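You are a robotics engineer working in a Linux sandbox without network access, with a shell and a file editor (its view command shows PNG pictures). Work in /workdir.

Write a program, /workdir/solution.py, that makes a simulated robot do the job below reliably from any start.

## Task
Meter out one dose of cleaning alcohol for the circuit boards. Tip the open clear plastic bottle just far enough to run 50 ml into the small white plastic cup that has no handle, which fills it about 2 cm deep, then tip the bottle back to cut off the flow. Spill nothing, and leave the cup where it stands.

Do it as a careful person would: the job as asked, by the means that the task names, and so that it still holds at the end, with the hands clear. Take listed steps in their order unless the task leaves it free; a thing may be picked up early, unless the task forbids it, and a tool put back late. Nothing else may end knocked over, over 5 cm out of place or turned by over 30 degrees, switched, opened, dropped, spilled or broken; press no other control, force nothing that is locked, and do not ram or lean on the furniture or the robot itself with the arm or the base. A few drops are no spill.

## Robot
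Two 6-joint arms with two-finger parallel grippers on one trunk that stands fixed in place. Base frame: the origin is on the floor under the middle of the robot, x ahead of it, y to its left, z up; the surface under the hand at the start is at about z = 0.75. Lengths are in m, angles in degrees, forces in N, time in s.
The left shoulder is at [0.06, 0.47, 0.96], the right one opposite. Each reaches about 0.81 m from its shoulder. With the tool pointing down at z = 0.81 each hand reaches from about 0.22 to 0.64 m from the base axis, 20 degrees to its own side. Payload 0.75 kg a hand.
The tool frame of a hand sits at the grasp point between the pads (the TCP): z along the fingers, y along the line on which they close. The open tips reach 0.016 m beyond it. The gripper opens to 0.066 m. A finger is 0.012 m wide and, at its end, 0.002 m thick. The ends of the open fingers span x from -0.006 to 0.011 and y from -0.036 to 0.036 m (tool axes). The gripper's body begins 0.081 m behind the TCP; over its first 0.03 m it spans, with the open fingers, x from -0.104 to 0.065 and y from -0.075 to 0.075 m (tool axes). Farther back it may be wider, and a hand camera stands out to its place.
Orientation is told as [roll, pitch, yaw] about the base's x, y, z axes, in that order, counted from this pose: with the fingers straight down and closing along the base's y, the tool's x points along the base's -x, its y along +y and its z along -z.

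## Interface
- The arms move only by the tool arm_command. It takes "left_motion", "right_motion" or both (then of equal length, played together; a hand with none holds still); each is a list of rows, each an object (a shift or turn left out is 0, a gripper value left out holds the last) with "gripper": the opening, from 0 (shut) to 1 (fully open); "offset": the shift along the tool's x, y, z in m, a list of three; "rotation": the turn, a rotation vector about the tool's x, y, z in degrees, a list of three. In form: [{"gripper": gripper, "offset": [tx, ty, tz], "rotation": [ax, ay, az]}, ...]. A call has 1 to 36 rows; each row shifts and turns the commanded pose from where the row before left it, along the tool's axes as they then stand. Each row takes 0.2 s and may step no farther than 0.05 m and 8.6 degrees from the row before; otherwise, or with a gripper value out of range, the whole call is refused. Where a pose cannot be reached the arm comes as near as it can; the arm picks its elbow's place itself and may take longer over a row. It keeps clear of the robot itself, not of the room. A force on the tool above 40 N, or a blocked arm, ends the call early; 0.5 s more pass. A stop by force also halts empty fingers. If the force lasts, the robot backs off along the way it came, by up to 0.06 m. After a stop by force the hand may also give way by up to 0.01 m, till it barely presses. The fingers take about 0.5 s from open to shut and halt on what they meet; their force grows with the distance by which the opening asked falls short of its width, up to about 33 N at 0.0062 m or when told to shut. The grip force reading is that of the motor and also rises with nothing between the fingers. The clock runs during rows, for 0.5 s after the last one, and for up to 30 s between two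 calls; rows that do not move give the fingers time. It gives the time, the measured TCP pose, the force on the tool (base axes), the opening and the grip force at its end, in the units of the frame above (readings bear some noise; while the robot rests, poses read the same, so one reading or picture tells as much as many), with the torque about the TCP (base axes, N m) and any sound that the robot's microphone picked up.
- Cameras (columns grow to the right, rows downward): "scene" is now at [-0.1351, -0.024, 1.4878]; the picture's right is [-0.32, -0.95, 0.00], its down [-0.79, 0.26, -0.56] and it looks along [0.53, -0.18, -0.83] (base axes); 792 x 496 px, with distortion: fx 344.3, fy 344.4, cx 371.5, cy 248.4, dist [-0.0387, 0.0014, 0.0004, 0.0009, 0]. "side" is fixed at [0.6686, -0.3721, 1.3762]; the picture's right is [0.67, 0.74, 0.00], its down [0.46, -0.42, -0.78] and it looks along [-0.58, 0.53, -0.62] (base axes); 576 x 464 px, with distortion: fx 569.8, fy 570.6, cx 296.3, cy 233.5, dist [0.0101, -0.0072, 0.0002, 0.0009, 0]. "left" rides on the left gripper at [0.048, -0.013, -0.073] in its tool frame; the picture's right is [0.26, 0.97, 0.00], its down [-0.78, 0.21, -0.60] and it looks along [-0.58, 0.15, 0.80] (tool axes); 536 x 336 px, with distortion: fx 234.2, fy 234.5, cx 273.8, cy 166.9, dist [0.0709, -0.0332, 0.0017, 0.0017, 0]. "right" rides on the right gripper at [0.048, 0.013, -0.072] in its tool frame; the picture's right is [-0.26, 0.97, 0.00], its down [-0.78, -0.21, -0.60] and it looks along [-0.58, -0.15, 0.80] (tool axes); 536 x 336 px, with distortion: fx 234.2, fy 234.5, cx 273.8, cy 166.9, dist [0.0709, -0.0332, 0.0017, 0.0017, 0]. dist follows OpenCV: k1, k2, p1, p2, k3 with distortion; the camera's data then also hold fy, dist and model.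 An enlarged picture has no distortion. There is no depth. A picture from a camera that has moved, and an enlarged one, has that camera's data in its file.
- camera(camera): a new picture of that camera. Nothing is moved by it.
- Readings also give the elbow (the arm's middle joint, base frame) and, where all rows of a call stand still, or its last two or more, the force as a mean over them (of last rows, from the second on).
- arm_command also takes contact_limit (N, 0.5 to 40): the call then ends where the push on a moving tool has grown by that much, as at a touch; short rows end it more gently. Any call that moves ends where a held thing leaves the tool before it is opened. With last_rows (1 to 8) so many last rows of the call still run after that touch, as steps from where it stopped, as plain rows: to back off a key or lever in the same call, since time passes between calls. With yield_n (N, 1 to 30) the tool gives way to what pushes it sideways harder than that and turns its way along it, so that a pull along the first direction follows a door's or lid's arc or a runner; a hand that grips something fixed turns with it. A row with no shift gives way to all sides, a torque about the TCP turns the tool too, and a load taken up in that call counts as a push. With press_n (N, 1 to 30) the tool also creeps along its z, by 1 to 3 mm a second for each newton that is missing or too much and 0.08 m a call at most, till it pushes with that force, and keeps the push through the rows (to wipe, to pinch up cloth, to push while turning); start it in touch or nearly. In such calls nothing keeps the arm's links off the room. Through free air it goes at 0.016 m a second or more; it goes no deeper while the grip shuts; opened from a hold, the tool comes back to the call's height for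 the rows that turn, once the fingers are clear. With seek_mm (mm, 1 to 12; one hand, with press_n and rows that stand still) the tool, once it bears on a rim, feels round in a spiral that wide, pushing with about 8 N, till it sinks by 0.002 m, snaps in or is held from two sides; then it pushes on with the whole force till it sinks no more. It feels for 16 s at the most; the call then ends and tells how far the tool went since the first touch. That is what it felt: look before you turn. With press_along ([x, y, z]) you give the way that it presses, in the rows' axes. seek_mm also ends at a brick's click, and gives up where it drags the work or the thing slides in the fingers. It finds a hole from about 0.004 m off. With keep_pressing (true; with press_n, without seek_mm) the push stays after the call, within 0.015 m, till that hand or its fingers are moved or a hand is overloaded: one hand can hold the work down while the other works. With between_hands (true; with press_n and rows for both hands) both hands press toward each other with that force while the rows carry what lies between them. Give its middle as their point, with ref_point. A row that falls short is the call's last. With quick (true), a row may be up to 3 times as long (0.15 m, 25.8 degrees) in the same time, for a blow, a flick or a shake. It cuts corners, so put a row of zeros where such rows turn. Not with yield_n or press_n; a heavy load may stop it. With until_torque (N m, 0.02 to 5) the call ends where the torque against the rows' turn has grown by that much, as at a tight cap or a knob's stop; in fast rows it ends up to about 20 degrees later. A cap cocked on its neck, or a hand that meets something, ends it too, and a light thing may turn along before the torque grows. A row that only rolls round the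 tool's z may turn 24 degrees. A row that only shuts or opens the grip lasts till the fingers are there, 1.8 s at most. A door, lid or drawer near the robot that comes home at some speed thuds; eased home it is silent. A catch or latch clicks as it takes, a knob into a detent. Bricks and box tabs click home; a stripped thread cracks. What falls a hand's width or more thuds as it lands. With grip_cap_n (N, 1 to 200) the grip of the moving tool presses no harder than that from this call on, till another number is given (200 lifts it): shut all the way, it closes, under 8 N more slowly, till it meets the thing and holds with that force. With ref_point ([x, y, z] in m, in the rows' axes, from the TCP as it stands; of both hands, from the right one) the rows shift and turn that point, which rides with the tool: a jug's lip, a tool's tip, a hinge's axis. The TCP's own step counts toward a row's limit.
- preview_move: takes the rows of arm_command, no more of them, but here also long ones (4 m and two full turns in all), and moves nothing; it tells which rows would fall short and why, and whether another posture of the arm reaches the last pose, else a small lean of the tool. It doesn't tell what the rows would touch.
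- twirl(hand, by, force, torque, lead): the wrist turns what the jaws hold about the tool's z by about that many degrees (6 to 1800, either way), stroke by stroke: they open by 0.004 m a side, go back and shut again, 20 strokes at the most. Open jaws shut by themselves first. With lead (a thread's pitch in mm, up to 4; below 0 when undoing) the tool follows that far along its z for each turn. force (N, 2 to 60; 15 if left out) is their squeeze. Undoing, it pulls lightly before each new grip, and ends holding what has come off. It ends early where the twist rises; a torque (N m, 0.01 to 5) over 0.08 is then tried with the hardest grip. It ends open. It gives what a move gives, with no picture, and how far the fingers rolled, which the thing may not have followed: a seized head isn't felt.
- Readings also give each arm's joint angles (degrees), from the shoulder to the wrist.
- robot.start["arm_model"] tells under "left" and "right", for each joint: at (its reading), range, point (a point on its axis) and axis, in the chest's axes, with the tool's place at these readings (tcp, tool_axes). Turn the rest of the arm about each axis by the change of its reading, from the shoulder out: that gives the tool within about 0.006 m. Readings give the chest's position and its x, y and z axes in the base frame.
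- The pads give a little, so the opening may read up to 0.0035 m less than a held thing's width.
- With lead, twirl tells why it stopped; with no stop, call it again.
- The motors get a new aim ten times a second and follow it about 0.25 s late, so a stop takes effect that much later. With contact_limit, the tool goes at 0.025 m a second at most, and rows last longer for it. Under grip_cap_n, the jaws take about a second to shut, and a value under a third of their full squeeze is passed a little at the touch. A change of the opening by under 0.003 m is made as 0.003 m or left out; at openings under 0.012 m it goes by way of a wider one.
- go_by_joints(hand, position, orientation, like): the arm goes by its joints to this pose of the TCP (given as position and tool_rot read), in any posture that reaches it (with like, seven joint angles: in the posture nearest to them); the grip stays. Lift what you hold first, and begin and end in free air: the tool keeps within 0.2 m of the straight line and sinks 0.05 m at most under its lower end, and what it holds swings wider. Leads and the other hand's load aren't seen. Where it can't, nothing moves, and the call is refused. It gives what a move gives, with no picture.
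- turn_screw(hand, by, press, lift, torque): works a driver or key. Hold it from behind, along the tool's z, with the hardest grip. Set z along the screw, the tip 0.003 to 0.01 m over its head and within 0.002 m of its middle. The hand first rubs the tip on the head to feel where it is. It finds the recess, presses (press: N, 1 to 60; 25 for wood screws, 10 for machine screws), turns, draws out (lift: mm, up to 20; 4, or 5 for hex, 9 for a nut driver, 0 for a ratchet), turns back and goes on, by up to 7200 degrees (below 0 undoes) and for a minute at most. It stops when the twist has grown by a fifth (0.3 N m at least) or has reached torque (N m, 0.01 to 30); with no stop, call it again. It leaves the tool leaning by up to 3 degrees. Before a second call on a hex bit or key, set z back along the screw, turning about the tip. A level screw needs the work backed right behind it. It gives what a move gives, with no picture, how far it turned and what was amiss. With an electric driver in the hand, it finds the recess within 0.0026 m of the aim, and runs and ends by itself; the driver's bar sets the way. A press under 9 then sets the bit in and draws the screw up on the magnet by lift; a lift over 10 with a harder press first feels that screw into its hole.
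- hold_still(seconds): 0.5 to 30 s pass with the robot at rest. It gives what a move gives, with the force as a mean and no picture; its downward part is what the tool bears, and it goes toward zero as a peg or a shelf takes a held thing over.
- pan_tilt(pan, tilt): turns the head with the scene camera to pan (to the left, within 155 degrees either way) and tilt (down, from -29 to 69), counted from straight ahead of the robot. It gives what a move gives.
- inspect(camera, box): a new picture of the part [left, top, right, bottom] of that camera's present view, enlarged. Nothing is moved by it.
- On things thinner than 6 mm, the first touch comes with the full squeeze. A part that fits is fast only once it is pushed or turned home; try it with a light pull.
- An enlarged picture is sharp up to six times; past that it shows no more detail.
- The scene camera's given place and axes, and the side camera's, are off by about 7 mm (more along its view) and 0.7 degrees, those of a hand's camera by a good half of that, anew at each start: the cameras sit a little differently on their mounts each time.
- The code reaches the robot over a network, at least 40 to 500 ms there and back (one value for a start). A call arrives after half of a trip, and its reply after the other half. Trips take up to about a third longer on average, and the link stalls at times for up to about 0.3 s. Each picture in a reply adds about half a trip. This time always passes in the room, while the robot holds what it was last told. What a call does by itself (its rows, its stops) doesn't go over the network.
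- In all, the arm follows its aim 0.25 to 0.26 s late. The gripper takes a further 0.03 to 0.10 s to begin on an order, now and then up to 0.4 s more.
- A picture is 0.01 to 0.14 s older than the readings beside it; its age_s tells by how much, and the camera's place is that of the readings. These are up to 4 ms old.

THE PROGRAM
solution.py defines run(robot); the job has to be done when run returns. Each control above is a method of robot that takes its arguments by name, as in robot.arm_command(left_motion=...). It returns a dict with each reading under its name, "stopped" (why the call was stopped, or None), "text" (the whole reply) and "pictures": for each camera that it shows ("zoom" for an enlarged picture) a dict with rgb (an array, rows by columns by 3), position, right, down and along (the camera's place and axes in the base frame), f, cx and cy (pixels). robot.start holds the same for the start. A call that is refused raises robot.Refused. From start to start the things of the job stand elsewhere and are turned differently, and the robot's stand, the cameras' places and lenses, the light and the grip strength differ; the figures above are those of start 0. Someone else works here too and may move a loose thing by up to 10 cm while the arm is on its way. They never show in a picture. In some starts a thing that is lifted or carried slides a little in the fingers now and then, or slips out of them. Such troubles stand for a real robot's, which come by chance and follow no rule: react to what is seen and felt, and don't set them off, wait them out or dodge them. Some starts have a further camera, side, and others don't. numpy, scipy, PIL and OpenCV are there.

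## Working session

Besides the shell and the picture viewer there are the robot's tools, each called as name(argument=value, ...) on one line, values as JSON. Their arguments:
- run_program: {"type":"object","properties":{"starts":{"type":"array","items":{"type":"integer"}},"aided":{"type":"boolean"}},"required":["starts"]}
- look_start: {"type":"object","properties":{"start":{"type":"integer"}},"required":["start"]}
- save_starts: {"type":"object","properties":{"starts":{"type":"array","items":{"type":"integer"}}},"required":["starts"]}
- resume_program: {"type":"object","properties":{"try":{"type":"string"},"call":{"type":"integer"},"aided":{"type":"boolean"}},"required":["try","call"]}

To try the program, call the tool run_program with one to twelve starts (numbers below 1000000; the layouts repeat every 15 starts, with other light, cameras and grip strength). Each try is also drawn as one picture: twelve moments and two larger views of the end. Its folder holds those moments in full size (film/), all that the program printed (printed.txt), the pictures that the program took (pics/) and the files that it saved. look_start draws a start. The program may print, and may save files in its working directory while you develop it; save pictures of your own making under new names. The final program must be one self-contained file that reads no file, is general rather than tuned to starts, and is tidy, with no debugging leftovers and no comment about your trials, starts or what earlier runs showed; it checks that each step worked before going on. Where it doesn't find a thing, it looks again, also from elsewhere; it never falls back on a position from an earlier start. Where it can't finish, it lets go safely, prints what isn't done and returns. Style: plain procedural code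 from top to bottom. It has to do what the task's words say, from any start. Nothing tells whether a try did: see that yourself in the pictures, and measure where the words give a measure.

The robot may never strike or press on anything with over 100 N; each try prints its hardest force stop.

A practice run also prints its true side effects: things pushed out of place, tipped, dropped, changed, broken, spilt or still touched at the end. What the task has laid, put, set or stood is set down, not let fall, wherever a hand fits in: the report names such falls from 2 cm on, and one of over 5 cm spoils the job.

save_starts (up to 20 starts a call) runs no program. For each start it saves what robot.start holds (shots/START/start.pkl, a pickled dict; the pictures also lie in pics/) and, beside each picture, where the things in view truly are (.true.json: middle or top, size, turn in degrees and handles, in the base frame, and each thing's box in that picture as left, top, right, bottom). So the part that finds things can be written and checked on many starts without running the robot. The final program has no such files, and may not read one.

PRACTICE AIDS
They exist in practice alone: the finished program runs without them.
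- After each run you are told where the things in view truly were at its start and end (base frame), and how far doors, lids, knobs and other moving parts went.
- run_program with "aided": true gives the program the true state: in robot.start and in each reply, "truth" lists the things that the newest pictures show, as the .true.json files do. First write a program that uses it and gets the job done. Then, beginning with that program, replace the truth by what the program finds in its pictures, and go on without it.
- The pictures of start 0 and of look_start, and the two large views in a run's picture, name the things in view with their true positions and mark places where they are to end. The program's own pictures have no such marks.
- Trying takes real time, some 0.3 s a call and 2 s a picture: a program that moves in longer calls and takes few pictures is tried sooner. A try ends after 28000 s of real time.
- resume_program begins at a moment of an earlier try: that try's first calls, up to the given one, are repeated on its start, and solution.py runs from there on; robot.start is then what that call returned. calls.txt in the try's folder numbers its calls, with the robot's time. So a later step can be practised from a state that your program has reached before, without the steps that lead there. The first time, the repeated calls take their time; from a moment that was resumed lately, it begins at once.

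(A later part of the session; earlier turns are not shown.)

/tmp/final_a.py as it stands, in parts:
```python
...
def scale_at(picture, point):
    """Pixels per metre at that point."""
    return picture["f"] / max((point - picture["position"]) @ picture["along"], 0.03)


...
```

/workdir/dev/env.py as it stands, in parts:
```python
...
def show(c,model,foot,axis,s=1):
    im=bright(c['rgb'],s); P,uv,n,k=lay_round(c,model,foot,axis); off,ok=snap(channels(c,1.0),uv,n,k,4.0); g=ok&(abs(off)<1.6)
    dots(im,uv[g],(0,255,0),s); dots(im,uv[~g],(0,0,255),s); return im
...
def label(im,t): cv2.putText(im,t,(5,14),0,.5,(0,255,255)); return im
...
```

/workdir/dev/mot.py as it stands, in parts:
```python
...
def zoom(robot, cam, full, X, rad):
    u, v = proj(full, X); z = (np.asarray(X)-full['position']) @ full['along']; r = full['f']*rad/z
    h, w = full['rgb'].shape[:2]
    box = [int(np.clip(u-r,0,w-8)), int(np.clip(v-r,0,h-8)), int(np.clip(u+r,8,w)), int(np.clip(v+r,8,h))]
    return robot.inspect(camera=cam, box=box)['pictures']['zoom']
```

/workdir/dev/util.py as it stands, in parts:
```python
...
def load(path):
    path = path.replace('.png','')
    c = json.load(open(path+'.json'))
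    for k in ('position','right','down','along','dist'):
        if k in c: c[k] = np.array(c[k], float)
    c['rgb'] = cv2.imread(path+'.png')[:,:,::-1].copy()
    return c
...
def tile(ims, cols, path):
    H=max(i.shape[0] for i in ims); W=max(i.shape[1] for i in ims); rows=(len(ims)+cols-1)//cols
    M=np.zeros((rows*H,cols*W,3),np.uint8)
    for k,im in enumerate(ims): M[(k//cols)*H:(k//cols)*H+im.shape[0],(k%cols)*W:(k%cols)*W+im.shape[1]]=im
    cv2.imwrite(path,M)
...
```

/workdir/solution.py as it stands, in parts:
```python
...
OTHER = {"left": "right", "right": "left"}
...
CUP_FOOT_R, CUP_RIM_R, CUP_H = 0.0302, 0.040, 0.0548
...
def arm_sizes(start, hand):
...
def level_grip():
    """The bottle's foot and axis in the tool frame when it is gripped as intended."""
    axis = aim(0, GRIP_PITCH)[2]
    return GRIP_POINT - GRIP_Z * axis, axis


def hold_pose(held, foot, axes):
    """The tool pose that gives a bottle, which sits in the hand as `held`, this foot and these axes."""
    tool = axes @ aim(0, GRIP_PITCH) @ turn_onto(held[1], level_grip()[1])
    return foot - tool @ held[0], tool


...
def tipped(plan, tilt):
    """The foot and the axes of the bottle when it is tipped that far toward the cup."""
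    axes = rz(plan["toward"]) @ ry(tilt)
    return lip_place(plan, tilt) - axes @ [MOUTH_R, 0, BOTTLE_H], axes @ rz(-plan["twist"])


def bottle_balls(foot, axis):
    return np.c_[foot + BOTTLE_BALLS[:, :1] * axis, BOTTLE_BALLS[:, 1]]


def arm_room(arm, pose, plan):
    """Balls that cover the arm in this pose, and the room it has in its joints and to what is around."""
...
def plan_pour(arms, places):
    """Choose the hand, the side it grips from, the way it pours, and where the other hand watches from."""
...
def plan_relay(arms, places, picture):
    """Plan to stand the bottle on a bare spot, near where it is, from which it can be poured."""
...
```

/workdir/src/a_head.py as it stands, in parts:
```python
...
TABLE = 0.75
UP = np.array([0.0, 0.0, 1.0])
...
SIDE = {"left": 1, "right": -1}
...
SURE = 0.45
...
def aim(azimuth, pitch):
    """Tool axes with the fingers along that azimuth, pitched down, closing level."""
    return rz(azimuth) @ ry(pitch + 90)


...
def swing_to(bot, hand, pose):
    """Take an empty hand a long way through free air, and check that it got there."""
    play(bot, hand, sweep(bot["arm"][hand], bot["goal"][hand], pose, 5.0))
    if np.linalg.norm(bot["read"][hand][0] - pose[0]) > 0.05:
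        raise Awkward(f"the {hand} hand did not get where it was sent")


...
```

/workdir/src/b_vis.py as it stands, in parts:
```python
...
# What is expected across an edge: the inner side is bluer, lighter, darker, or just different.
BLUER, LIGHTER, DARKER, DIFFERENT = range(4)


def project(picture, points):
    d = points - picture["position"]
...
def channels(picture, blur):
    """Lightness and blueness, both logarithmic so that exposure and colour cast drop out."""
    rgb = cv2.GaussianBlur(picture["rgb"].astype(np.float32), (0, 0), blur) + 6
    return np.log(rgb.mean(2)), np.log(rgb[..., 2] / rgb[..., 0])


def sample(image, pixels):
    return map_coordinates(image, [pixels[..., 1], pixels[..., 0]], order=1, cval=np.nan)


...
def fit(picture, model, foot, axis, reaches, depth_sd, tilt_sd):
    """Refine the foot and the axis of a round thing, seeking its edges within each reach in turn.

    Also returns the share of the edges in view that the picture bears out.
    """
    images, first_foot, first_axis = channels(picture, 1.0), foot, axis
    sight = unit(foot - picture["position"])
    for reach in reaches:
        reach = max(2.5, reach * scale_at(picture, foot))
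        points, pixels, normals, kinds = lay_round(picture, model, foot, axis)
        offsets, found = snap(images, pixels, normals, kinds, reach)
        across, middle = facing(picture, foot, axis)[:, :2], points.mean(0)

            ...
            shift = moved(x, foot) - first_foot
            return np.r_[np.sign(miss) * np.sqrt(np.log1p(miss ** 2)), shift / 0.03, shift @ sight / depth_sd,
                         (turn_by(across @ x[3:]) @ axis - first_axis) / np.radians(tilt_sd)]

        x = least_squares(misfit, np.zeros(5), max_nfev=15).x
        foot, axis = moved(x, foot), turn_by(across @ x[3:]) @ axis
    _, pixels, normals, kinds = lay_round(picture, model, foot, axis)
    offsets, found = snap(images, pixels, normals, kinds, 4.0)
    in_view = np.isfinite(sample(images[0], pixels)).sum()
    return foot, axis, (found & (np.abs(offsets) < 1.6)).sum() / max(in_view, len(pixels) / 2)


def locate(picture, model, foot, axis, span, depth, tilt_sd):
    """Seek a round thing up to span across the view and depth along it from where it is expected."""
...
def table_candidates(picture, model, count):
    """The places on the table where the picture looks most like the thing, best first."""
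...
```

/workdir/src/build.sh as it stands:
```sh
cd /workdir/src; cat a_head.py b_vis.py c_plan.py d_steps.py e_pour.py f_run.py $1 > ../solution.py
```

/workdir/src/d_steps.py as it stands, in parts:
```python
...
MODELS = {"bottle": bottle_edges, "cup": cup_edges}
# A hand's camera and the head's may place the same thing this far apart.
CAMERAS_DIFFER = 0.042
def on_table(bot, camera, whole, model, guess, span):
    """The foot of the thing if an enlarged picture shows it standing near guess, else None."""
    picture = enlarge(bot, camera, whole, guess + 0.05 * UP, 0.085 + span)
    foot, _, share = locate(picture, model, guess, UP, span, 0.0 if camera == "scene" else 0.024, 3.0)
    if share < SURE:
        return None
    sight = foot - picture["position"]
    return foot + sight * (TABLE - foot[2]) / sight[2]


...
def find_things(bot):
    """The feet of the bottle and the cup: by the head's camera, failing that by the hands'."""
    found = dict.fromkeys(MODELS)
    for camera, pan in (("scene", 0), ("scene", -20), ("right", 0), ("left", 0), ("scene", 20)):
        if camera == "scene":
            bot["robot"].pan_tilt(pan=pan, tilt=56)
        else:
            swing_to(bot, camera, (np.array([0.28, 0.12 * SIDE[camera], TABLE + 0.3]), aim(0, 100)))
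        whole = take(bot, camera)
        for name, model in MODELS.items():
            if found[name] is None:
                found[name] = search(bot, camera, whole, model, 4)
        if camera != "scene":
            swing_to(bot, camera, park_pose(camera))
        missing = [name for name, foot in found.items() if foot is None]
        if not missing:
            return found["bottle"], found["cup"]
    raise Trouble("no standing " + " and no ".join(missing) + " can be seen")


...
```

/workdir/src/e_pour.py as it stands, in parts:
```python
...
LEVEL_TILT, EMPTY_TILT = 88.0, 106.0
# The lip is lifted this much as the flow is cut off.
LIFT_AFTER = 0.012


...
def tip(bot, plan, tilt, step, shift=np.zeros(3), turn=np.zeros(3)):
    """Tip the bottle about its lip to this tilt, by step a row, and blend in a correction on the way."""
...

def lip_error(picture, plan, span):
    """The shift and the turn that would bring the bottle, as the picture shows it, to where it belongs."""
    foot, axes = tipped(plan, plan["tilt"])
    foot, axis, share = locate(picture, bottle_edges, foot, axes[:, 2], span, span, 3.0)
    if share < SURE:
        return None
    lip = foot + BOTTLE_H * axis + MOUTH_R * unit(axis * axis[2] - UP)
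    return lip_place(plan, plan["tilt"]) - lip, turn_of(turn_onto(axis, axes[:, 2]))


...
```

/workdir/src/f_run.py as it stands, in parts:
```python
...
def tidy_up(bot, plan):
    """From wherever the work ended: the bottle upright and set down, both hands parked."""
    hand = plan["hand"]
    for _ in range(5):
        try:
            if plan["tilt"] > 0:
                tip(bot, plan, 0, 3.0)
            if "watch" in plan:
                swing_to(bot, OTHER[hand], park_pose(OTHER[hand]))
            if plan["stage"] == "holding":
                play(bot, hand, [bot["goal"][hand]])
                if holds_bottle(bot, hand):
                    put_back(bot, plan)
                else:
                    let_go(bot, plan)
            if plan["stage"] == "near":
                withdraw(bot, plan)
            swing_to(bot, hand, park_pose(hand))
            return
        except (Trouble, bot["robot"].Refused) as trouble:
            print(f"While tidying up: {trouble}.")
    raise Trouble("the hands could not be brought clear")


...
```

```bash
cd /workdir/src; python3 - <<'E'
s=open('b_vis.py').read()
s=s.replace('''BLUER, LIGHTER, DARKER, DIFFERENT = range(4)
''','''BLUER, LIGHTER, DARKER, DIFFERENT = range(4)
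# Added to a picture's values before their logarithm is taken, and the value under which it shows only grain.
VEIL, BLACK = 6, 14
''')
s=s.replace("(0, 0), blur) + 6\n","(0, 0), blur) + VEIL\n")
s=s.replace('''    Also returns the share of the edges in view that the picture bears out.
''','''    Also returns the share of the edges in view that the picture bears out. Black things, such as a hand, hide them.
''')
s=s.replace('''    in_view = np.isfinite(sample(images[0], pixels)).sum()
    return foot, axis, (found & (np.abs(offsets) < 1.6)).sum() / max(in_view, len(pixels) / 2)
''','''    in_view = sample(images[0], pixels) > np.log(BLACK + VEIL)
    return foot, axis, (in_view & found & (np.abs(offsets) < 1.6)).sum() / max(in_view.sum(), len(pixels) / 2)
''')
open('b_vis.py','w').write(s)
s=open('d_steps.py').read()
s=s.replace('''span, 0.0 if camera == "scene" else 0.024, 3.0)
    if share < SURE:''','''span, 0.024, 3.0)
    if share < SURE + 0.1:''')
s=s.replace('''    for camera, pan in (("scene", 0), ("scene", -20), ("right", 0), ("left", 0), ("scene", 20)):
        if camera == "scene":
            bot["robot"].pan_tilt(pan=pan, tilt=56)
        else:
            swing_to(bot, camera, (np.array([0.28, 0.12 * SIDE[camera], TABLE + 0.3]), aim(0, 100)))
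''','''    for camera, view in VIEWS:
        if camera == "scene":
            bot["robot"].pan_tilt(pan=view, tilt=56)
        else:
            swing_to(bot, camera, (TABLE * UP + view, aim(0, 100)))
''')
s=s.replace('''# A hand's camera and the head's may''','''# From where the table is searched: the head's pan, or a hand's place over the table.
VIEWS = [("scene", 0), ("scene", -20), ("right", [0.40, -0.16, 0.26]), ("left", [0.40, 0.16, 0.26]),
         ("right", [0.28, -0.12, 0.30]), ("left", [0.28, 0.12, 0.30]), ("scene", 20)]
# A hand's camera and the head's may''')
open('d_steps.py','w').write(s)
E
cd ../dev; python3 - <<'E'
exec(open("env.py").read())
D='/workdir/runs/030_start6011/pics/'
for w,zs in (('007_scene',['009_zoom']),('014_scene',['015_zoom']),('021_right',['022_zoom','023_zoom','024_zoom'])):
    W=load(D+w); c=table_candidates(W,cup_edges,4)
    for z,g in zip(zs,c):
        Z=load(D+z); f,a,s=locate(Z,cup_edges,g,UP,0.012,0.024,3.0); print(z,g,f,a,s)
E
cat ../runs/030_start6007/printed.txt; awk '{printf "%s:%s:%s ", $1,$2,substr($4,1,3)}' ../runs/030_start6007/calls.txt
```

```text
009_zoom [0.436 0.024 0.75 ] [0.41  0.023 0.779] [-0.011  0.004  1.   ] 0.8709677419354839
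015_zoom [0.432 0.024 0.75 ] [0.408 0.022 0.778] [-0.009  0.006  1.   ] 0.9032258064516129
022_zoom [ 0.564 -0.272  0.75 ] [ 0.581 -0.281  0.73 ] [ 0.036 -0.02   0.999] 0.2809917355371901
023_zoom [ 0.512 -0.392  0.75 ] [ 0.528 -0.407  0.74 ] [0.026 0.007 1.   ] 0.06451612903225806
024_zoom [ 0.596 -0.44   0.75 ] [ 0.59  -0.443  0.751] [0.017 0.046 0.999] 0.016129032258064516
Done: the cup holds about 51 ml, and the bottle stands in its place.
1:3.5:arm 2:3.7:cam 3:10.5:arm 4:10.7:cam 5:12.4:pan 6:12.6:cam 7:13.6:ins 8:14.5:ins 9:18.3:arm 10:18.5:cam 11:18.9:ins 12:19.3:ins 13:19.8:cam 14:22.6:arm 15:22.8:cam 16:24.0:arm 17:24.2:cam 18:26.2:arm 19:26.5:cam 20:28.2:arm 21:28.4:cam 22:29.9:arm 23:30.1:cam 24:31.6:arm 25:31.9:cam 26:33.4:arm 27:33.6:cam 28:36.9:arm 29:37.1:cam 30:42.4:arm 31:42.7:cam 32:48.2:arm 33:49.4:hol 34:49.7:cam 35:50.1:ins 36:53.8:arm 37:54.1:cam 38:54.4:ins 39:56.7:arm 40:56.9:cam 41:57.3:ins 42:59.4:arm 43:59.6:cam 44:60.0:ins 45:61.3:arm 46:63.3:arm 47:63.5:cam 48:63.9:ins 49:65.6:arm 50:65.9:cam 51:66.3:ins 52:67.8:arm 53:68.1:cam 54:68.5:ins 55:69.9:arm 56:70.1:cam 57:70.5:ins 58:71.6:arm 59:71.9:ins 60:72.3:ins 61:72.6:ins 62:73.0:ins 63:74.3:arm 64:74.5:ins 65:74.9:ins 66:76.2:arm 67:76.4:ins 68:76.8:ins 69:78.1:arm 70:78.3:ins 71:78.7:ins 72:80.0:arm 73:80.3:ins 74:80.7:ins 75:82.0:arm 76:82.2:ins 77:82.6:ins 78:84.0:arm 79:84.3:ins 80:84.6:ins 81:86.0:arm 82:86.2:ins 83:86.6:ins 84:87.9:arm 85:88.2:ins 86:88.5:ins 87:89.9:arm 88:90.2:ins 89:90.5:ins 90:91.8:arm 91:92.1:ins 92:92.4:ins 93:93.8:arm 94:94.0:ins 95:94.4:ins 96:95.5:arm 97:95.7:ins 98:96.1:ins 99:97.2:arm 100:97.5:ins 101:97.8:ins 102:99.0:arm 103:99.2:ins 104:99.6:ins 105:100.7:arm 106:100.9:ins 107:101.3:ins 108:102.4:arm 109:102.7:ins 110:103.0:ins 111:104.1:arm 112:104.3:ins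 113:104.7:ins 114:105.9:arm 115:106.1:ins 116:106.5:ins 117:107.6:arm 118:107.8:ins 119:108.2:ins 120:109.3:arm 121:109.6:ins 122:109.9:ins 123:111.0:arm 124:111.3:ins 125:111.6:ins 126:112.7:arm 127:113.0:ins 128:113.4:ins 129:114.5:arm 130:114.8:ins 131:115.1:ins 132:116.2:arm 133:116.5:ins 134:116.8:ins 135:117.9:arm 136:118.1:ins 137:118.5:ins 138:119.5:arm 139:119.8:ins 140:120.4:ins 141:121.5:arm 142:121.7:ins 143:122.1:ins 144:123.2:arm 145:123.4:ins 146:123.8:ins 147:125.3:arm 148:127.5:hol 149:127.7:ins 150:128.1:ins 151:128.4:ins 152:128.8:ins 153:135.1:arm 154:140.5:arm 155:141.4:arm 156:146.6:arm 157:148.2:arm 158:148.4:cam 159:150.9:arm 160:151.2:cam 161:153.1:arm 162:153.3:cam 163:154.8:arm 164:156.1:arm 165:160.7:arm 166:164.0:arm 167:165.3:pan 168:165.5:cam 169:166.3:ins 170:167.1:ins 
```

View /workdir/runs/030_start6007/film.png

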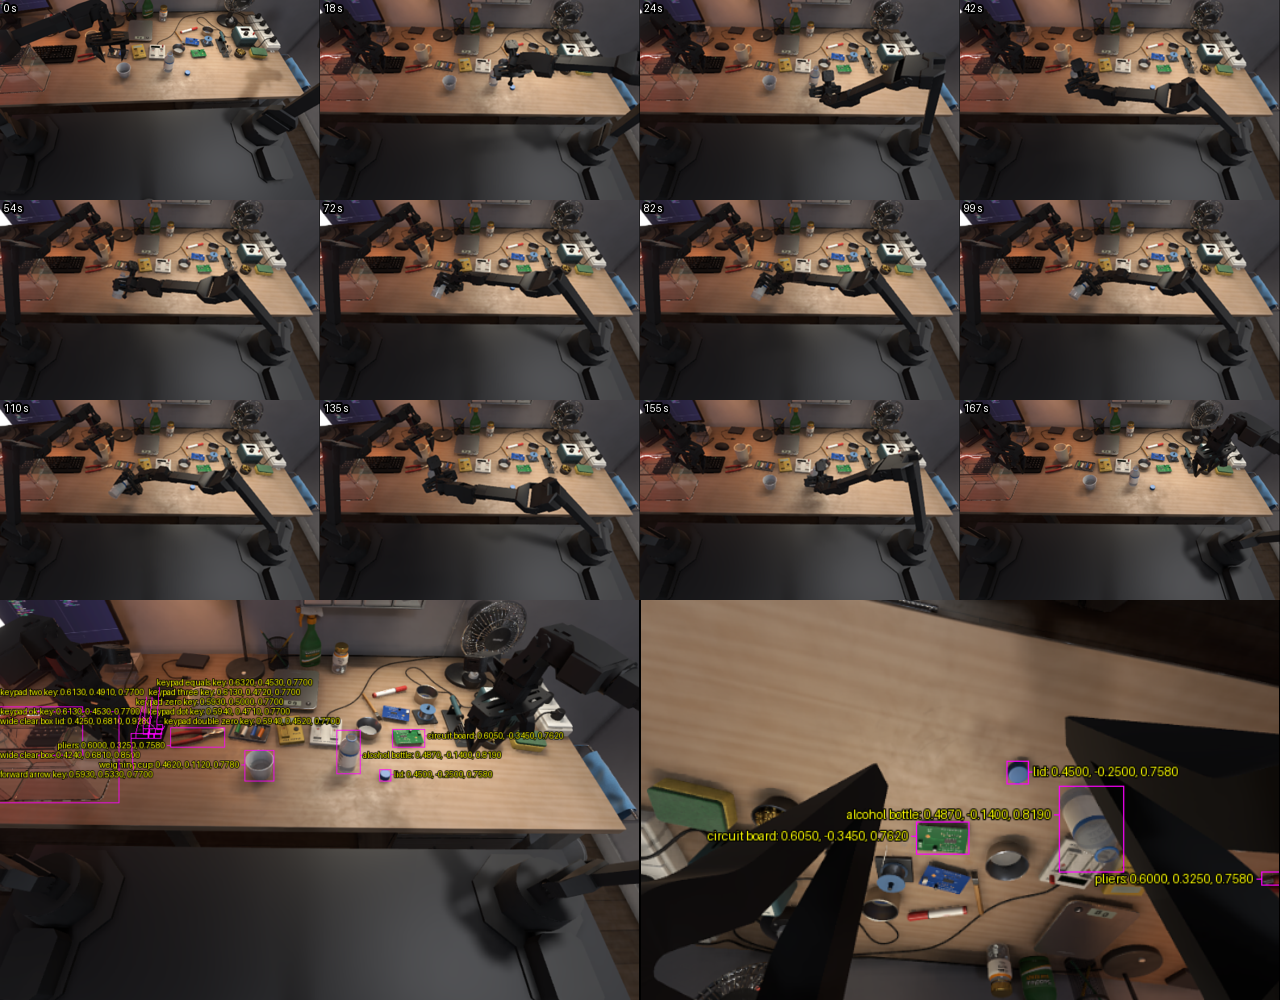

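```bash
cd /workdir/dev; cat > q9.py <<'E'
exec(open("env.py").read())
run=sys.argv[1]; D=f'/workdir/runs/{run}/pics/'
fs=sorted(f[:-5] for f in glob.glob(D+'*zoom.json') if 'true' not in f)
cup=np.array(eval(sys.argv[2])); foot=None; ims=[]
for f in fs:
    Z=load(f)
    if Z['position'][2]>1.4: continue
    if foot is None: foot,axis,s=locate(Z,cup_edges,cup,UP,0.048,0.024,4.0); f0=foot
    if scale_at(Z,foot)>4200: continue
    ft,ax,s=fit(Z,cup_edges,foot,axis,(0.004,0.002,0.001),0.002,1.0)
    print(f[-8:],(ft-f0)*1000,'%.2f'%s); ims.append(label(cv2.resize(show(Z,cup_edges,ft,ax),(400,250)),f[-8:]))
idx=np.unique(np.r_[np.arange(8),np.linspace(8,len(ims)-1,8).astype(int)])
tile([ims[i] for i in idx],4,'/tmp/m.png')
E
python3 q9.py 030_start6007 "[.462,.112,.75]"
```

```text
042_zoom [0.004 0.003 0.005] 0.83
046_zoom [0.096 0.112 0.248] 0.87
049_zoom [0.255 0.555 0.734] 0.87
053_zoom [0.38  0.678 0.836] 0.87
057_zoom [0.044 0.07  0.065] 0.89
061_zoom [ 0.043 -0.149 -0.101] 0.83
064_zoom [-0.132 -0.617 -0.401] 0.83
067_zoom [-0.141 -0.174 -0.004] 0.86
070_zoom [-0.048  0.196  0.321] 0.79
072_zoom [-0.132  0.05   0.197] 0.81
075_zoom [-0.079  0.156  0.329] 0.79
078_zoom [-0.093  0.173  0.331] 0.86
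082_zoom [-0.244  0.176  0.274] 0.85
085_zoom [-0.134  0.274  0.377] 0.88
089_zoom [-0.227  0.122  0.24 ] 0.83
092_zoom [-0.082  0.526  0.208] 0.83
095_zoom [-0.138  0.5    0.235] 0.85
099_zoom [-0.027  0.593  0.307] 0.84
102_zoom [-0.071  0.557  0.223] 0.84
105_zoom [0.122 0.662 0.325] 0.79
109_zoom [0.086 0.638 0.404] 0.83
112_zoom [0.139 0.709 0.467] 0.80
115_zoom [0.09  0.566 0.342] 0.83
119_zoom [0.046 0.652 0.451] 0.79
122_zoom [0.21  0.52  0.307] 0.83
125_zoom [0.153 0.444 0.273] 0.78
128_zoom [0.206 0.536 0.355] 0.81
132_zoom [0.133 0.488 0.281] 0.81
135_zoom [0.111 0.527 0.361] 0.82
138_zoom [0.073 0.476 0.363] 0.77
142_zoom [0.081 0.424 0.32 ] 0.80
145_zoom [-0.108  0.35   0.38 ] 0.78
148_zoom [-0.087  0.334  0.366] 0.79
152_zoom [-0.166  0.276  0.254] 0.79
155_zoom [-0.047  0.386  0.506] 0.76
158_zoom [-0.046  0.353  0.409] 0.80
161_zoom [-0.089  0.327  0.316] 0.78
165_zoom [-0.119  0.349  0.467] 0.77
169_zoom [-0.002  0.281  0.341] 0.80
171_zoom [0.052 0.309 0.391] 0.81
```

View /tmp/m.png

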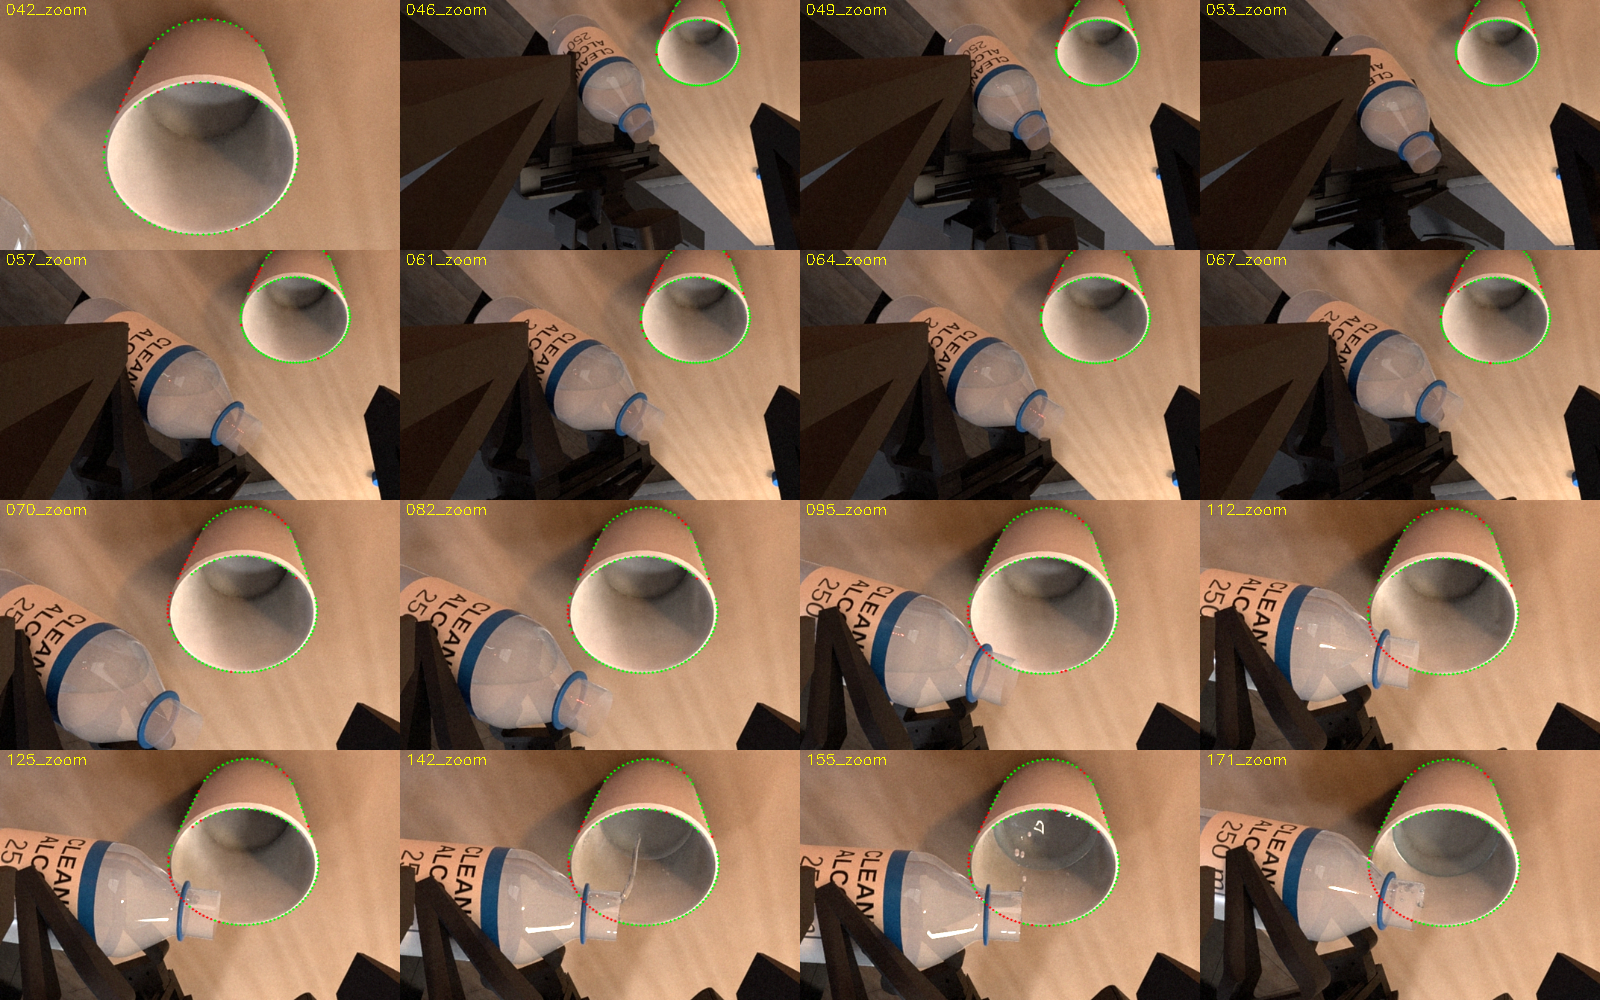

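```bash
cd /workdir/dev; cat > q10.py <<'E'
exec(open("env.py").read())
R=pickle.load(open('q3.pkl','rb'))
from collections import defaultdict
D=defaultdict(list)
for f,g,o in R:
    if o['cup',0.02][0]>.75 and f.split('/')[3][:3] in ('025','026','030'):
        Z=load(f); ft,ax,s=locate(Z,cup_edges,g,UP,0.012,0.024,3.0); sight=ft-Z['position']
        D[f.split('/')[3]].append((f.split('/')[-1][:3],ft+sight*(TABLE-ft[2])/sight[2]))
np.set_printoptions(precision=1)
for k,v in D.items(): print(k,int(k[9:])%15,' '.join(n+str((p-v[0][1])[:2]*1000) for n,p in v[1:]))
E
python3 q10.py; grep -o '"centre": \[[^]]*\]' /workdir/shots/7/pics/*scene.true.json | head -0; python3 - <<'E'
import json,glob
T=json.load(open(glob.glob('/workdir/shots/7/pics/*scene.true.json')[0]));T=T if isinstance(T,list) else T['things']
print([t for t in T if t['name'] in('weighing cup','alcohol bottle')])
E
```

```text
025_start300 0 013[-0.  0.] 178[-0.  0.]
025_start302 2 013[ 0.  -0.1] 165[-0. -0.]
025_start303 3 161[-0. -0.]
025_start306 6 013[ 0.1 -0. ] 171[-0. -0.]
025_start308 8 013[-0. -0.] 173[0. 0.]
025_start309 9 013[ 0.1 -0. ] 184[-0.  0.]
025_start311 11 013[-0.2 -0.1] 044[-0.2 -0.1] 180[ 0.1 -0. ]
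025_start312 12 013[-0.1  0.1] 167[-0.1  0. ]
025_start314 14 013[ 0.1 -0. ] 170[ 0.3 -0.1]
025_start316 1 164[-0.1 -0. ]
026_start123457 7 012[0. 0.] 053[0. 0.] 056[ 0.1 -0. ] 088[-0. -0.] 091[ 0.1 -0. ] 246[ 0.4 -0.3]
026_start234568 13 013[ 0. -0.] 191[0.1 0. ]
026_start345679 4 013[0. 0.] 191[0. 0.]
026_start456790 10 014[0.  0.1] 057[0. 0.] 061[0.  0.1] 090[0.1 0.1] 220[0. 0.] 223[0.  0.1] 260[0. 0.]
026_start5014 4 013[-0.   0.1] 174[0.4 1.3]
026_start5015 5 013[0.  0.1] 178[0. 0.]
026_start5017 7 012[-0.3 -0.1] 183[ 0.3 -0.2]
026_start5020 10 014[-0. -0.] 051[0. 0.] 055[-0.1  0. ] 207[-0.  0.] 210[-0.  0.] 248[0. 0.]
026_start5023 13 013[0.1 0.2] 044[0.  0.1] 048[0.1 0.2] 205[-0.   0.1]
026_start70007 2 013[ 0.1 -0.1] 166[ 0. -0.]
026_start70013 8 013[-0.1 -0.1] 167[0.  0.1]
026_start70020 0 013[-0.1 -0.1] 046[-0. -0.] 050[-0.2 -0.1] 202[-0.  0.] 205[-0.1 -0.1] 242[0. 0.]
030_start6000 0 013[-0. -0.] 190[-0. -0.]
030_start6002 2 013[-0. -0.] 168[ 0. -0.]
030_start6003 3 189[-0. -0.]
030_start6004 4 013[0.2 0.2] 175[0. 0.]
030_start6005 5 013[0.1 0.1] 184[0.1 0.1]
030_start6007 7 013[0. 0.] 194[ 2.4 -1.5]
030_start6010 10 014[-0.2  0.1] 052[0. 0.] 093[-0.   0.1] 242[-0.  0.] 245[-0.1  0.1] 270[0. 0.] 273[-0.2  0.1] 301[-0.  0.] 304[-0.1  0.1] 340[-0.  0.]
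030_start6011 11 015[-2.8  0.6]
030_start6012 12 013[0.1 0. ] 052[-0.1 -0. ] 056[-0.  0.] 215[0. 0.]
030_start6013 13 014[-0.1 -0. ] 191[-0.  0.]
030_start7009 4 013[0. 0.] 044[-0.  0.] 048[0.  0.1] 087[-0. -0.] 091[0.  0.1] 262[ 0. -0.]
030_start8014 4 013[-0.   0.1] 188[-0. -0.]
[{'name': 'alcohol bottle', 'centre': [0.487, -0.14, 0.819], 'size': [0.056, 0.056, 0.138], 'yaw': 160.0, 'tilt': 0, 'foot_top_z': [0.75, 0.888], 'box': [394, 230, 419, 280]}, {'name': 'weighing cup', 'centre': [0.46, 0.114, 0.778], 'size': [0.08, 0.078, 0.056], 'yaw': 61.0, 'tilt': 0, 'foot_top_z': [0.75, 0.806], 'box': [285, 260, 319, 297]}]
```

```bash
cd /workdir; printf 'def run(robot):\n    pass\n' > solution.py; cd dev; cat > q11.py <<'E'
exec(open("env.py").read())
def places_of(s):
    st=pickle.load(open(f'/workdir/shots/{s}/start.pkl','rb')); T=json.load(open(glob.glob(f'/workdir/shots/{s}/pics/*scene.true.json')[0]))
    T=T if isinstance(T,list) else T['things']
    g=lambda n:np.r_[[t for t in T if t['name']==n][0]['centre'][:2],TABLE]
    return st,dict(bottle=g('alcohol bottle'),cup=g('weighing cup'),spare=0.016)
def cupgap(balls,cup):
    x,y,z,r=balls.T
    return np.hypot(np.maximum(np.hypot(x-cup[0],y-cup[1])-CUP_RIM_R,0),np.maximum(z-TABLE-CUP_H,0))-r
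if __name__=='__main__':
  for s in range(15):
    st,pl=places_of(s); arms={h:arm_sizes(st,h) for h in OTHER}; p=plan_pour(arms,pl)
    if not p: print(s,None); continue
    row=[]
    for tilt in (0,20,30,40,50,60,70,80,90,100):
        f,ax=tipped(p,tilt); b=arm_room(arms[p['hand']],hold_pose(level_grip(),f,ax),p)[0]; g=cupgap(b,p['cup'])
        row.append('%3.0f(%d)/%2.0f'%(g.min()*1000,g.argmin(),cupgap(bottle_balls(f,ax[:,2]),p['cup']).min()*1000))
    print('%2d %5s %4d %4d %3d'%(s,p['hand'],p['azimuth'],p['toward'],p['twist']),' '.join(row))
E
python3 q11.py
```

```text
 0 right   20  105  60 116(0)/74  81(0)/66  62(0)/62  43(0)/56  29(0)/44  20(0)/25  27(0)/12  32(2)/10  32(6)/17  27(6)/23
 1  left  -90  -45  30 121(0)/74  92(0)/66  76(0)/62  59(0)/56  45(0)/44  35(0)/25  36(0)/12  40(0)/10  44(0)/17  46(6)/23
 2  left  -70  -90  30 121(0)/74  92(0)/66  76(0)/62  59(0)/56  45(0)/44  35(0)/25  36(0)/12  40(0)/10  44(0)/17  46(6)/23
 3  left  -80  -30  30 121(0)/74  92(0)/66  76(0)/62  59(0)/56  45(0)/44  35(0)/25  36(0)/12  40(0)/10  44(0)/17  46(6)/23
 4  left  -70  -30  30 121(0)/74  92(0)/66  76(0)/62  59(0)/56  45(0)/44  35(0)/25  36(0)/12  40(0)/10  44(0)/17  46(6)/23
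 5 right   60  135  30 121(0)/74  92(0)/66  76(0)/62  59(0)/56  45(0)/44  35(0)/25  36(0)/12  40(0)/10  44(0)/17  46(6)/23
 6  left -110  -75  30 121(0)/74  92(0)/66  76(0)/62  59(0)/56  45(0)/44  35(0)/25  36(0)/12  40(0)/10  44(0)/17  46(6)/23
 7 right   10  -30 -60 116(1)/74  81(1)/66  62(1)/62  43(1)/56  29(1)/44  20(1)/25  27(1)/12  32(3)/10  32(6)/17  27(6)/23
 8  left  -90  -75  30 121(0)/74  92(0)/66  76(0)/62  59(0)/56  45(0)/44  35(0)/25  36(0)/12  40(0)/10  44(0)/17  46(6)/23
 9 right   70  150  30 121(0)/74  92(0)/66  76(0)/62  59(0)/56  45(0)/44  35(0)/25  36(0)/12  40(0)/10  44(0)/17  46(6)/23
10 None
11 right   70  120  30 121(0)/74  92(0)/66  76(0)/62  59(0)/56  45(0)/44  35(0)/25  36(0)/12  40(0)/10  44(0)/17  46(6)/23
12  left  -70  -45  30 121(0)/74  92(0)/66  76(0)/62  59(0)/56  45(0)/44  35(0)/25  36(0)/12  40(0)/10  44(0)/17  46(6)/23
13 right   60  135  30 121(0)/74  92(0)/66  76(0)/62  59(0)/56  45(0)/44  35(0)/25  36(0)/12  40(0)/10  44(0)/17  46(6)/23
14  left  -90  -15  45 118(0)/74  86(0)/66  68(0)/62  50(0)/56  37(0)/44  27(0)/25  31(0)/12  36(0)/10  41(0)/17  37(6)/23
```

resume_program(try="030_start6007", call=153)

```text
start 6007: the program ran to its end; ended at 135 s after 0 calls; force stops 0; side effects: alcohol is still touched; picture: runs/031_start6007/film.png
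truly, at the start (base frame, m): alcohol bottle middle [0.487, -0.14, 0.819], turned 160.0 degrees; weighing cup middle [0.46, 0.114, 0.778], turned 61.0 degrees; rechargeable cell middle [0.617, 0.123, 0.761], turned -106.0 degrees; rechargeable cell middle [0.624, 0.147, 0.761], turned -100.0 degrees; rechargeable cell middle [0.625, 0.177, 0.761], turned -104.0 degrees; cell tray middle [0.626, 0.162, 0.755], turned -101.0 degrees; test button middle [0.627, 0.011, 0.769], slid to -0.0 (shut 0.0, open 0.003); rechargeable cell middle [0.637, 0.2, 0.761], turned -97.0 degrees; cell tester middle [0.632, 0.032, 0.764], turned -81.0 degrees; sponge middle [0.595, -0.73, 0.766]; pliers middle [0.6, 0.325, 0.758], turned -76.0 degrees; brass wool pot middle [0.595, -0.61, 0.768], turned -90.0 degrees; cell charger middle [0.625, -0.085, 0.764], turned -95.0 degrees; soldering station switch middle [0.697, -0.703, 0.833], turned to -0.0 degrees (shut 0.0, open 40.0)
truly, at the end (base frame, m): alcohol bottle middle [0.371, 0.164, 0.933], turned -166.0 degrees; weighing cup middle [0.462, 0.112, 0.778], turned 62.0 degrees; rechargeable cell middle [0.625, 0.177, 0.761], turned -104.0 degrees; rechargeable cell middle [0.637, 0.2, 0.761], turned -97.0 degrees; rechargeable cell middle [0.624, 0.147, 0.761], turned -100.0 degrees; rechargeable cell middle [0.617, 0.123, 0.761], turned -106.0 degrees; cell tray middle [0.626, 0.162, 0.755], turned -101.0 degrees; pliers middle [0.6, 0.325, 0.758], turned -76.0 degrees; mug middle [0.71, 0.3, 0.797], turned -50.0 degrees; cell tester middle [0.632, 0.032, 0.764], turned -81.0 degrees; test button middle [0.627, 0.011, 0.769], slid to -0.0 (shut 0.0, open 0.003); keypad double zero key middle [0.594, 0.452, 0.77], slid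 to -0.0 (shut 0.0, open 0.003); keypad ok key middle [0.613, 0.453, 0.77], slid to -0.0 (shut 0.0, open 0.003); keypad equals key middle [0.632, 0.453, 0.77], slid to -0.0 (shut 0.0, open 0.003); keypad dot key middle [0.594, 0.471, 0.77], slid to -0.0 (shut 0.0, open 0.003); keypad three key middle [0.613, 0.472, 0.77], slid to -0.0 (shut 0.0, open 0.003)
truly, parts that move: test button slides from 0 (shut) to 3 (open) mm: -0 at the start, -0 to -0 on the way, -0 at the end; soldering station switch turns from 0 (shut) to 40 (open) degrees: -0 at the start, -0 to -0 on the way, -0 at the end; keypad double zero key slides from 0 (shut) to 3 (open) mm: -0 at the start, -0 to -0 on the way, -0 at the end; keypad dot key slides from 0 (shut) to 3 (open) mm: -0 at the start, -0 to -0 on the way, -0 at the end; keypad zero key slides from 0 (shut) to 3 (open) mm: -0 at the start, -0 to -0 on the way, -0 at the end; keypad ok key slides from 0 (shut) to 3 (open) mm: -0 at the start, -0 to -0 on the way, -0 at the end; keypad three key slides from 0 (shut) to 3 (open) mm: -0 at the start, -0 to -0 on the way, -0 at the end; keypad two key slides from 0 (shut) to 3 (open) mm: -0 at the start, -0 to -0 on the way, -0 at the end
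```

```bash
cd /workdir/src; python3 - <<'E'
s=open('e_pour.py').read()
s=s.replace('''# The lip is lifted this much as the flow is cut off.
LIFT_AFTER = 0.012
''','''# The lip is lifted this much as the flow is cut off, and this much more on the way back to upright.
LIFT_AFTER, LIFT_BACK = 0.012, 0.02
''')
s=s.replace('''def lip_error(picture''','''def tip_upright(bot, plan):
    """Tip the bottle all the way back, rising first so that the lower finger clears the cup's rim."""
    tip(bot, plan, max(plan["tilt"] - 10, 0), 3.0, LIFT_BACK * UP)
    tip(bot, plan, 0, 3.0, -LIFT_BACK * UP)


def lip_error(picture''')
open('e_pour.py','w').write(s)
s=open('f_run.py').read()
s=s.replace('''                tip(bot, plan, 0, 3.0)
''','''                tip_upright(bot, plan)
''')
open('f_run.py','w').write(s)
E
sh build.sh; md5sum ../solution.py; cd ../dev; cat > q12.py <<'E'
import os; os.environ['OMP_NUM_THREADS']='1'; os.environ['OPENBLAS_NUM_THREADS']='1'
exec(open("env.py").read())
from multiprocessing import Pool
def places_of(s):
    st=pickle.load(open(f'/workdir/shots/{s}/start.pkl','rb')); T=json.load(open(glob.glob(f'/workdir/shots/{s}/pics/*scene.true.json')[0]))
    T=T if isinstance(T,list) else T['things']
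    g=lambda n:np.r_[[t for t in T if t['name']==n][0]['centre'][:2],TABLE]
    return st,g('alcohol bottle'),g('weighing cup')
def job(a):
    s,db,dc=a; st,b,c=places_of(s); b=b+np.r_[db,0]; c=c+np.r_[dc,0]; arms={h:arm_sizes(st,h) for h in OTHER}; t=time.time()
    for share in (1,.55,.15):
        pl=dict(bottle=b,cup=c,spare=share*.016)
        p=plan_pour(arms,pl)
        if p: return s,b,c,share,'pour',time.time()-t
        p=plan_relay(arms,pl,st['pictures']['scene'])
        if p: return s,b,c,share,'relay',time.time()-t
    return s,b,c,0,'NONE',time.time()-t
if __name__=='__main__':
    jobs=[(s,d,d) for s in range(15) for d in ([.028,.02],[.028,-.02],[-.028,.02],[-.028,-.02])]
    with Pool(2) as p:
        for r in p.imap(job,jobs):
            if r[3]<1 or r[4]!='pour': print(r,flush=True)
E
time timeout 560 python3 q12.py
```

```text
1d54e15c10dc6b78b228cb31d8871133  ../solution.py
(6, array([ 0.213, -0.182,  0.75 ]), array([0.255, 0.138, 0.75 ]), 0.15, 'pour', 5.900756359100342)
(7, array([ 0.515, -0.12 ,  0.75 ]), array([0.488, 0.134, 0.75 ]), 1, 'relay', 1.1563525199890137)
(10, array([ 0.498, -0.129,  0.75 ]), array([0.515, 0.204, 0.75 ]), 1, 'relay', 1.1938364505767822)
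(10, array([ 0.498, -0.169,  0.75 ]), array([0.515, 0.164, 0.75 ]), 1, 'relay', 1.1780214309692383)
(10, array([ 0.442, -0.169,  0.75 ]), array([0.459, 0.164, 0.75 ]), 1, 'relay', 1.3470056056976318)
real	0m37.251s
user	1m12.323s
sys	0m0.177s
```

```bash
cd /workdir/dev; cat > q13.py <<'E'
from q12 import *
rng=np.random.default_rng(1); jobs=[]
for s in range(15):
    st,b,c=places_of(s); n=0
    for _ in range(200):
        a=rng.uniform(0,6.283); d=rng.uniform(.06,.1)*np.array([np.cos(a),np.sin(a)]); e=rng.normal(0,[.011,.008])
        db,dc=(d,0*d) if n%2 else (0*d,d)
        B,C=b[:2]+db,c[:2]+dc
        if np.linalg.norm(B-C)<.085 or not(.225<B[0]<.54 and .235<C[0]<.53): continue
        jobs.append((s,db+e,dc+e)); n+=1
        if n==14: break
print(len(jobs))
with Pool(2) as p:
    for r in p.imap(job,jobs):
        if r[3]<1: print(r,flush=True)
E
time timeout 570 python3 q13.py
```

```text
210
(10, array([ 0.466, -0.141,  0.75 ]), array([0.52 , 0.278, 0.75 ]), 0, 'NONE', 38.93044137954712)
real	2m17.530s
user	4m32.079s
sys	0m0.199s
```

```bash
cd /workdir/src; cat build.sh; cat dbg.py > x_blind.py; cat >> x_blind.py <<'E'
_ot = on_table
def on_table(bot, camera, whole, model, guess, span):
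    return None if camera == "scene" and model is cup_edges else _ot(bot, camera, whole, model, guess, span)
E
sh build.sh x_blind.py; tail -5 ../solution.py
```

```text
cd /workdir/src; cat a_head.py b_vis.py c_plan.py d_steps.py e_pour.py f_run.py $1 > ../solution.py
    try: _run(_Spy(robot))
    finally: _pk.dump(_LOG, open('log.pkl', 'wb'))
_ot = on_table
def on_table(bot, camera, whole, model, guess, span):
    return None if camera == "scene" and model is cup_edges else _ot(bot, camera, whole, model, guess, span)
```

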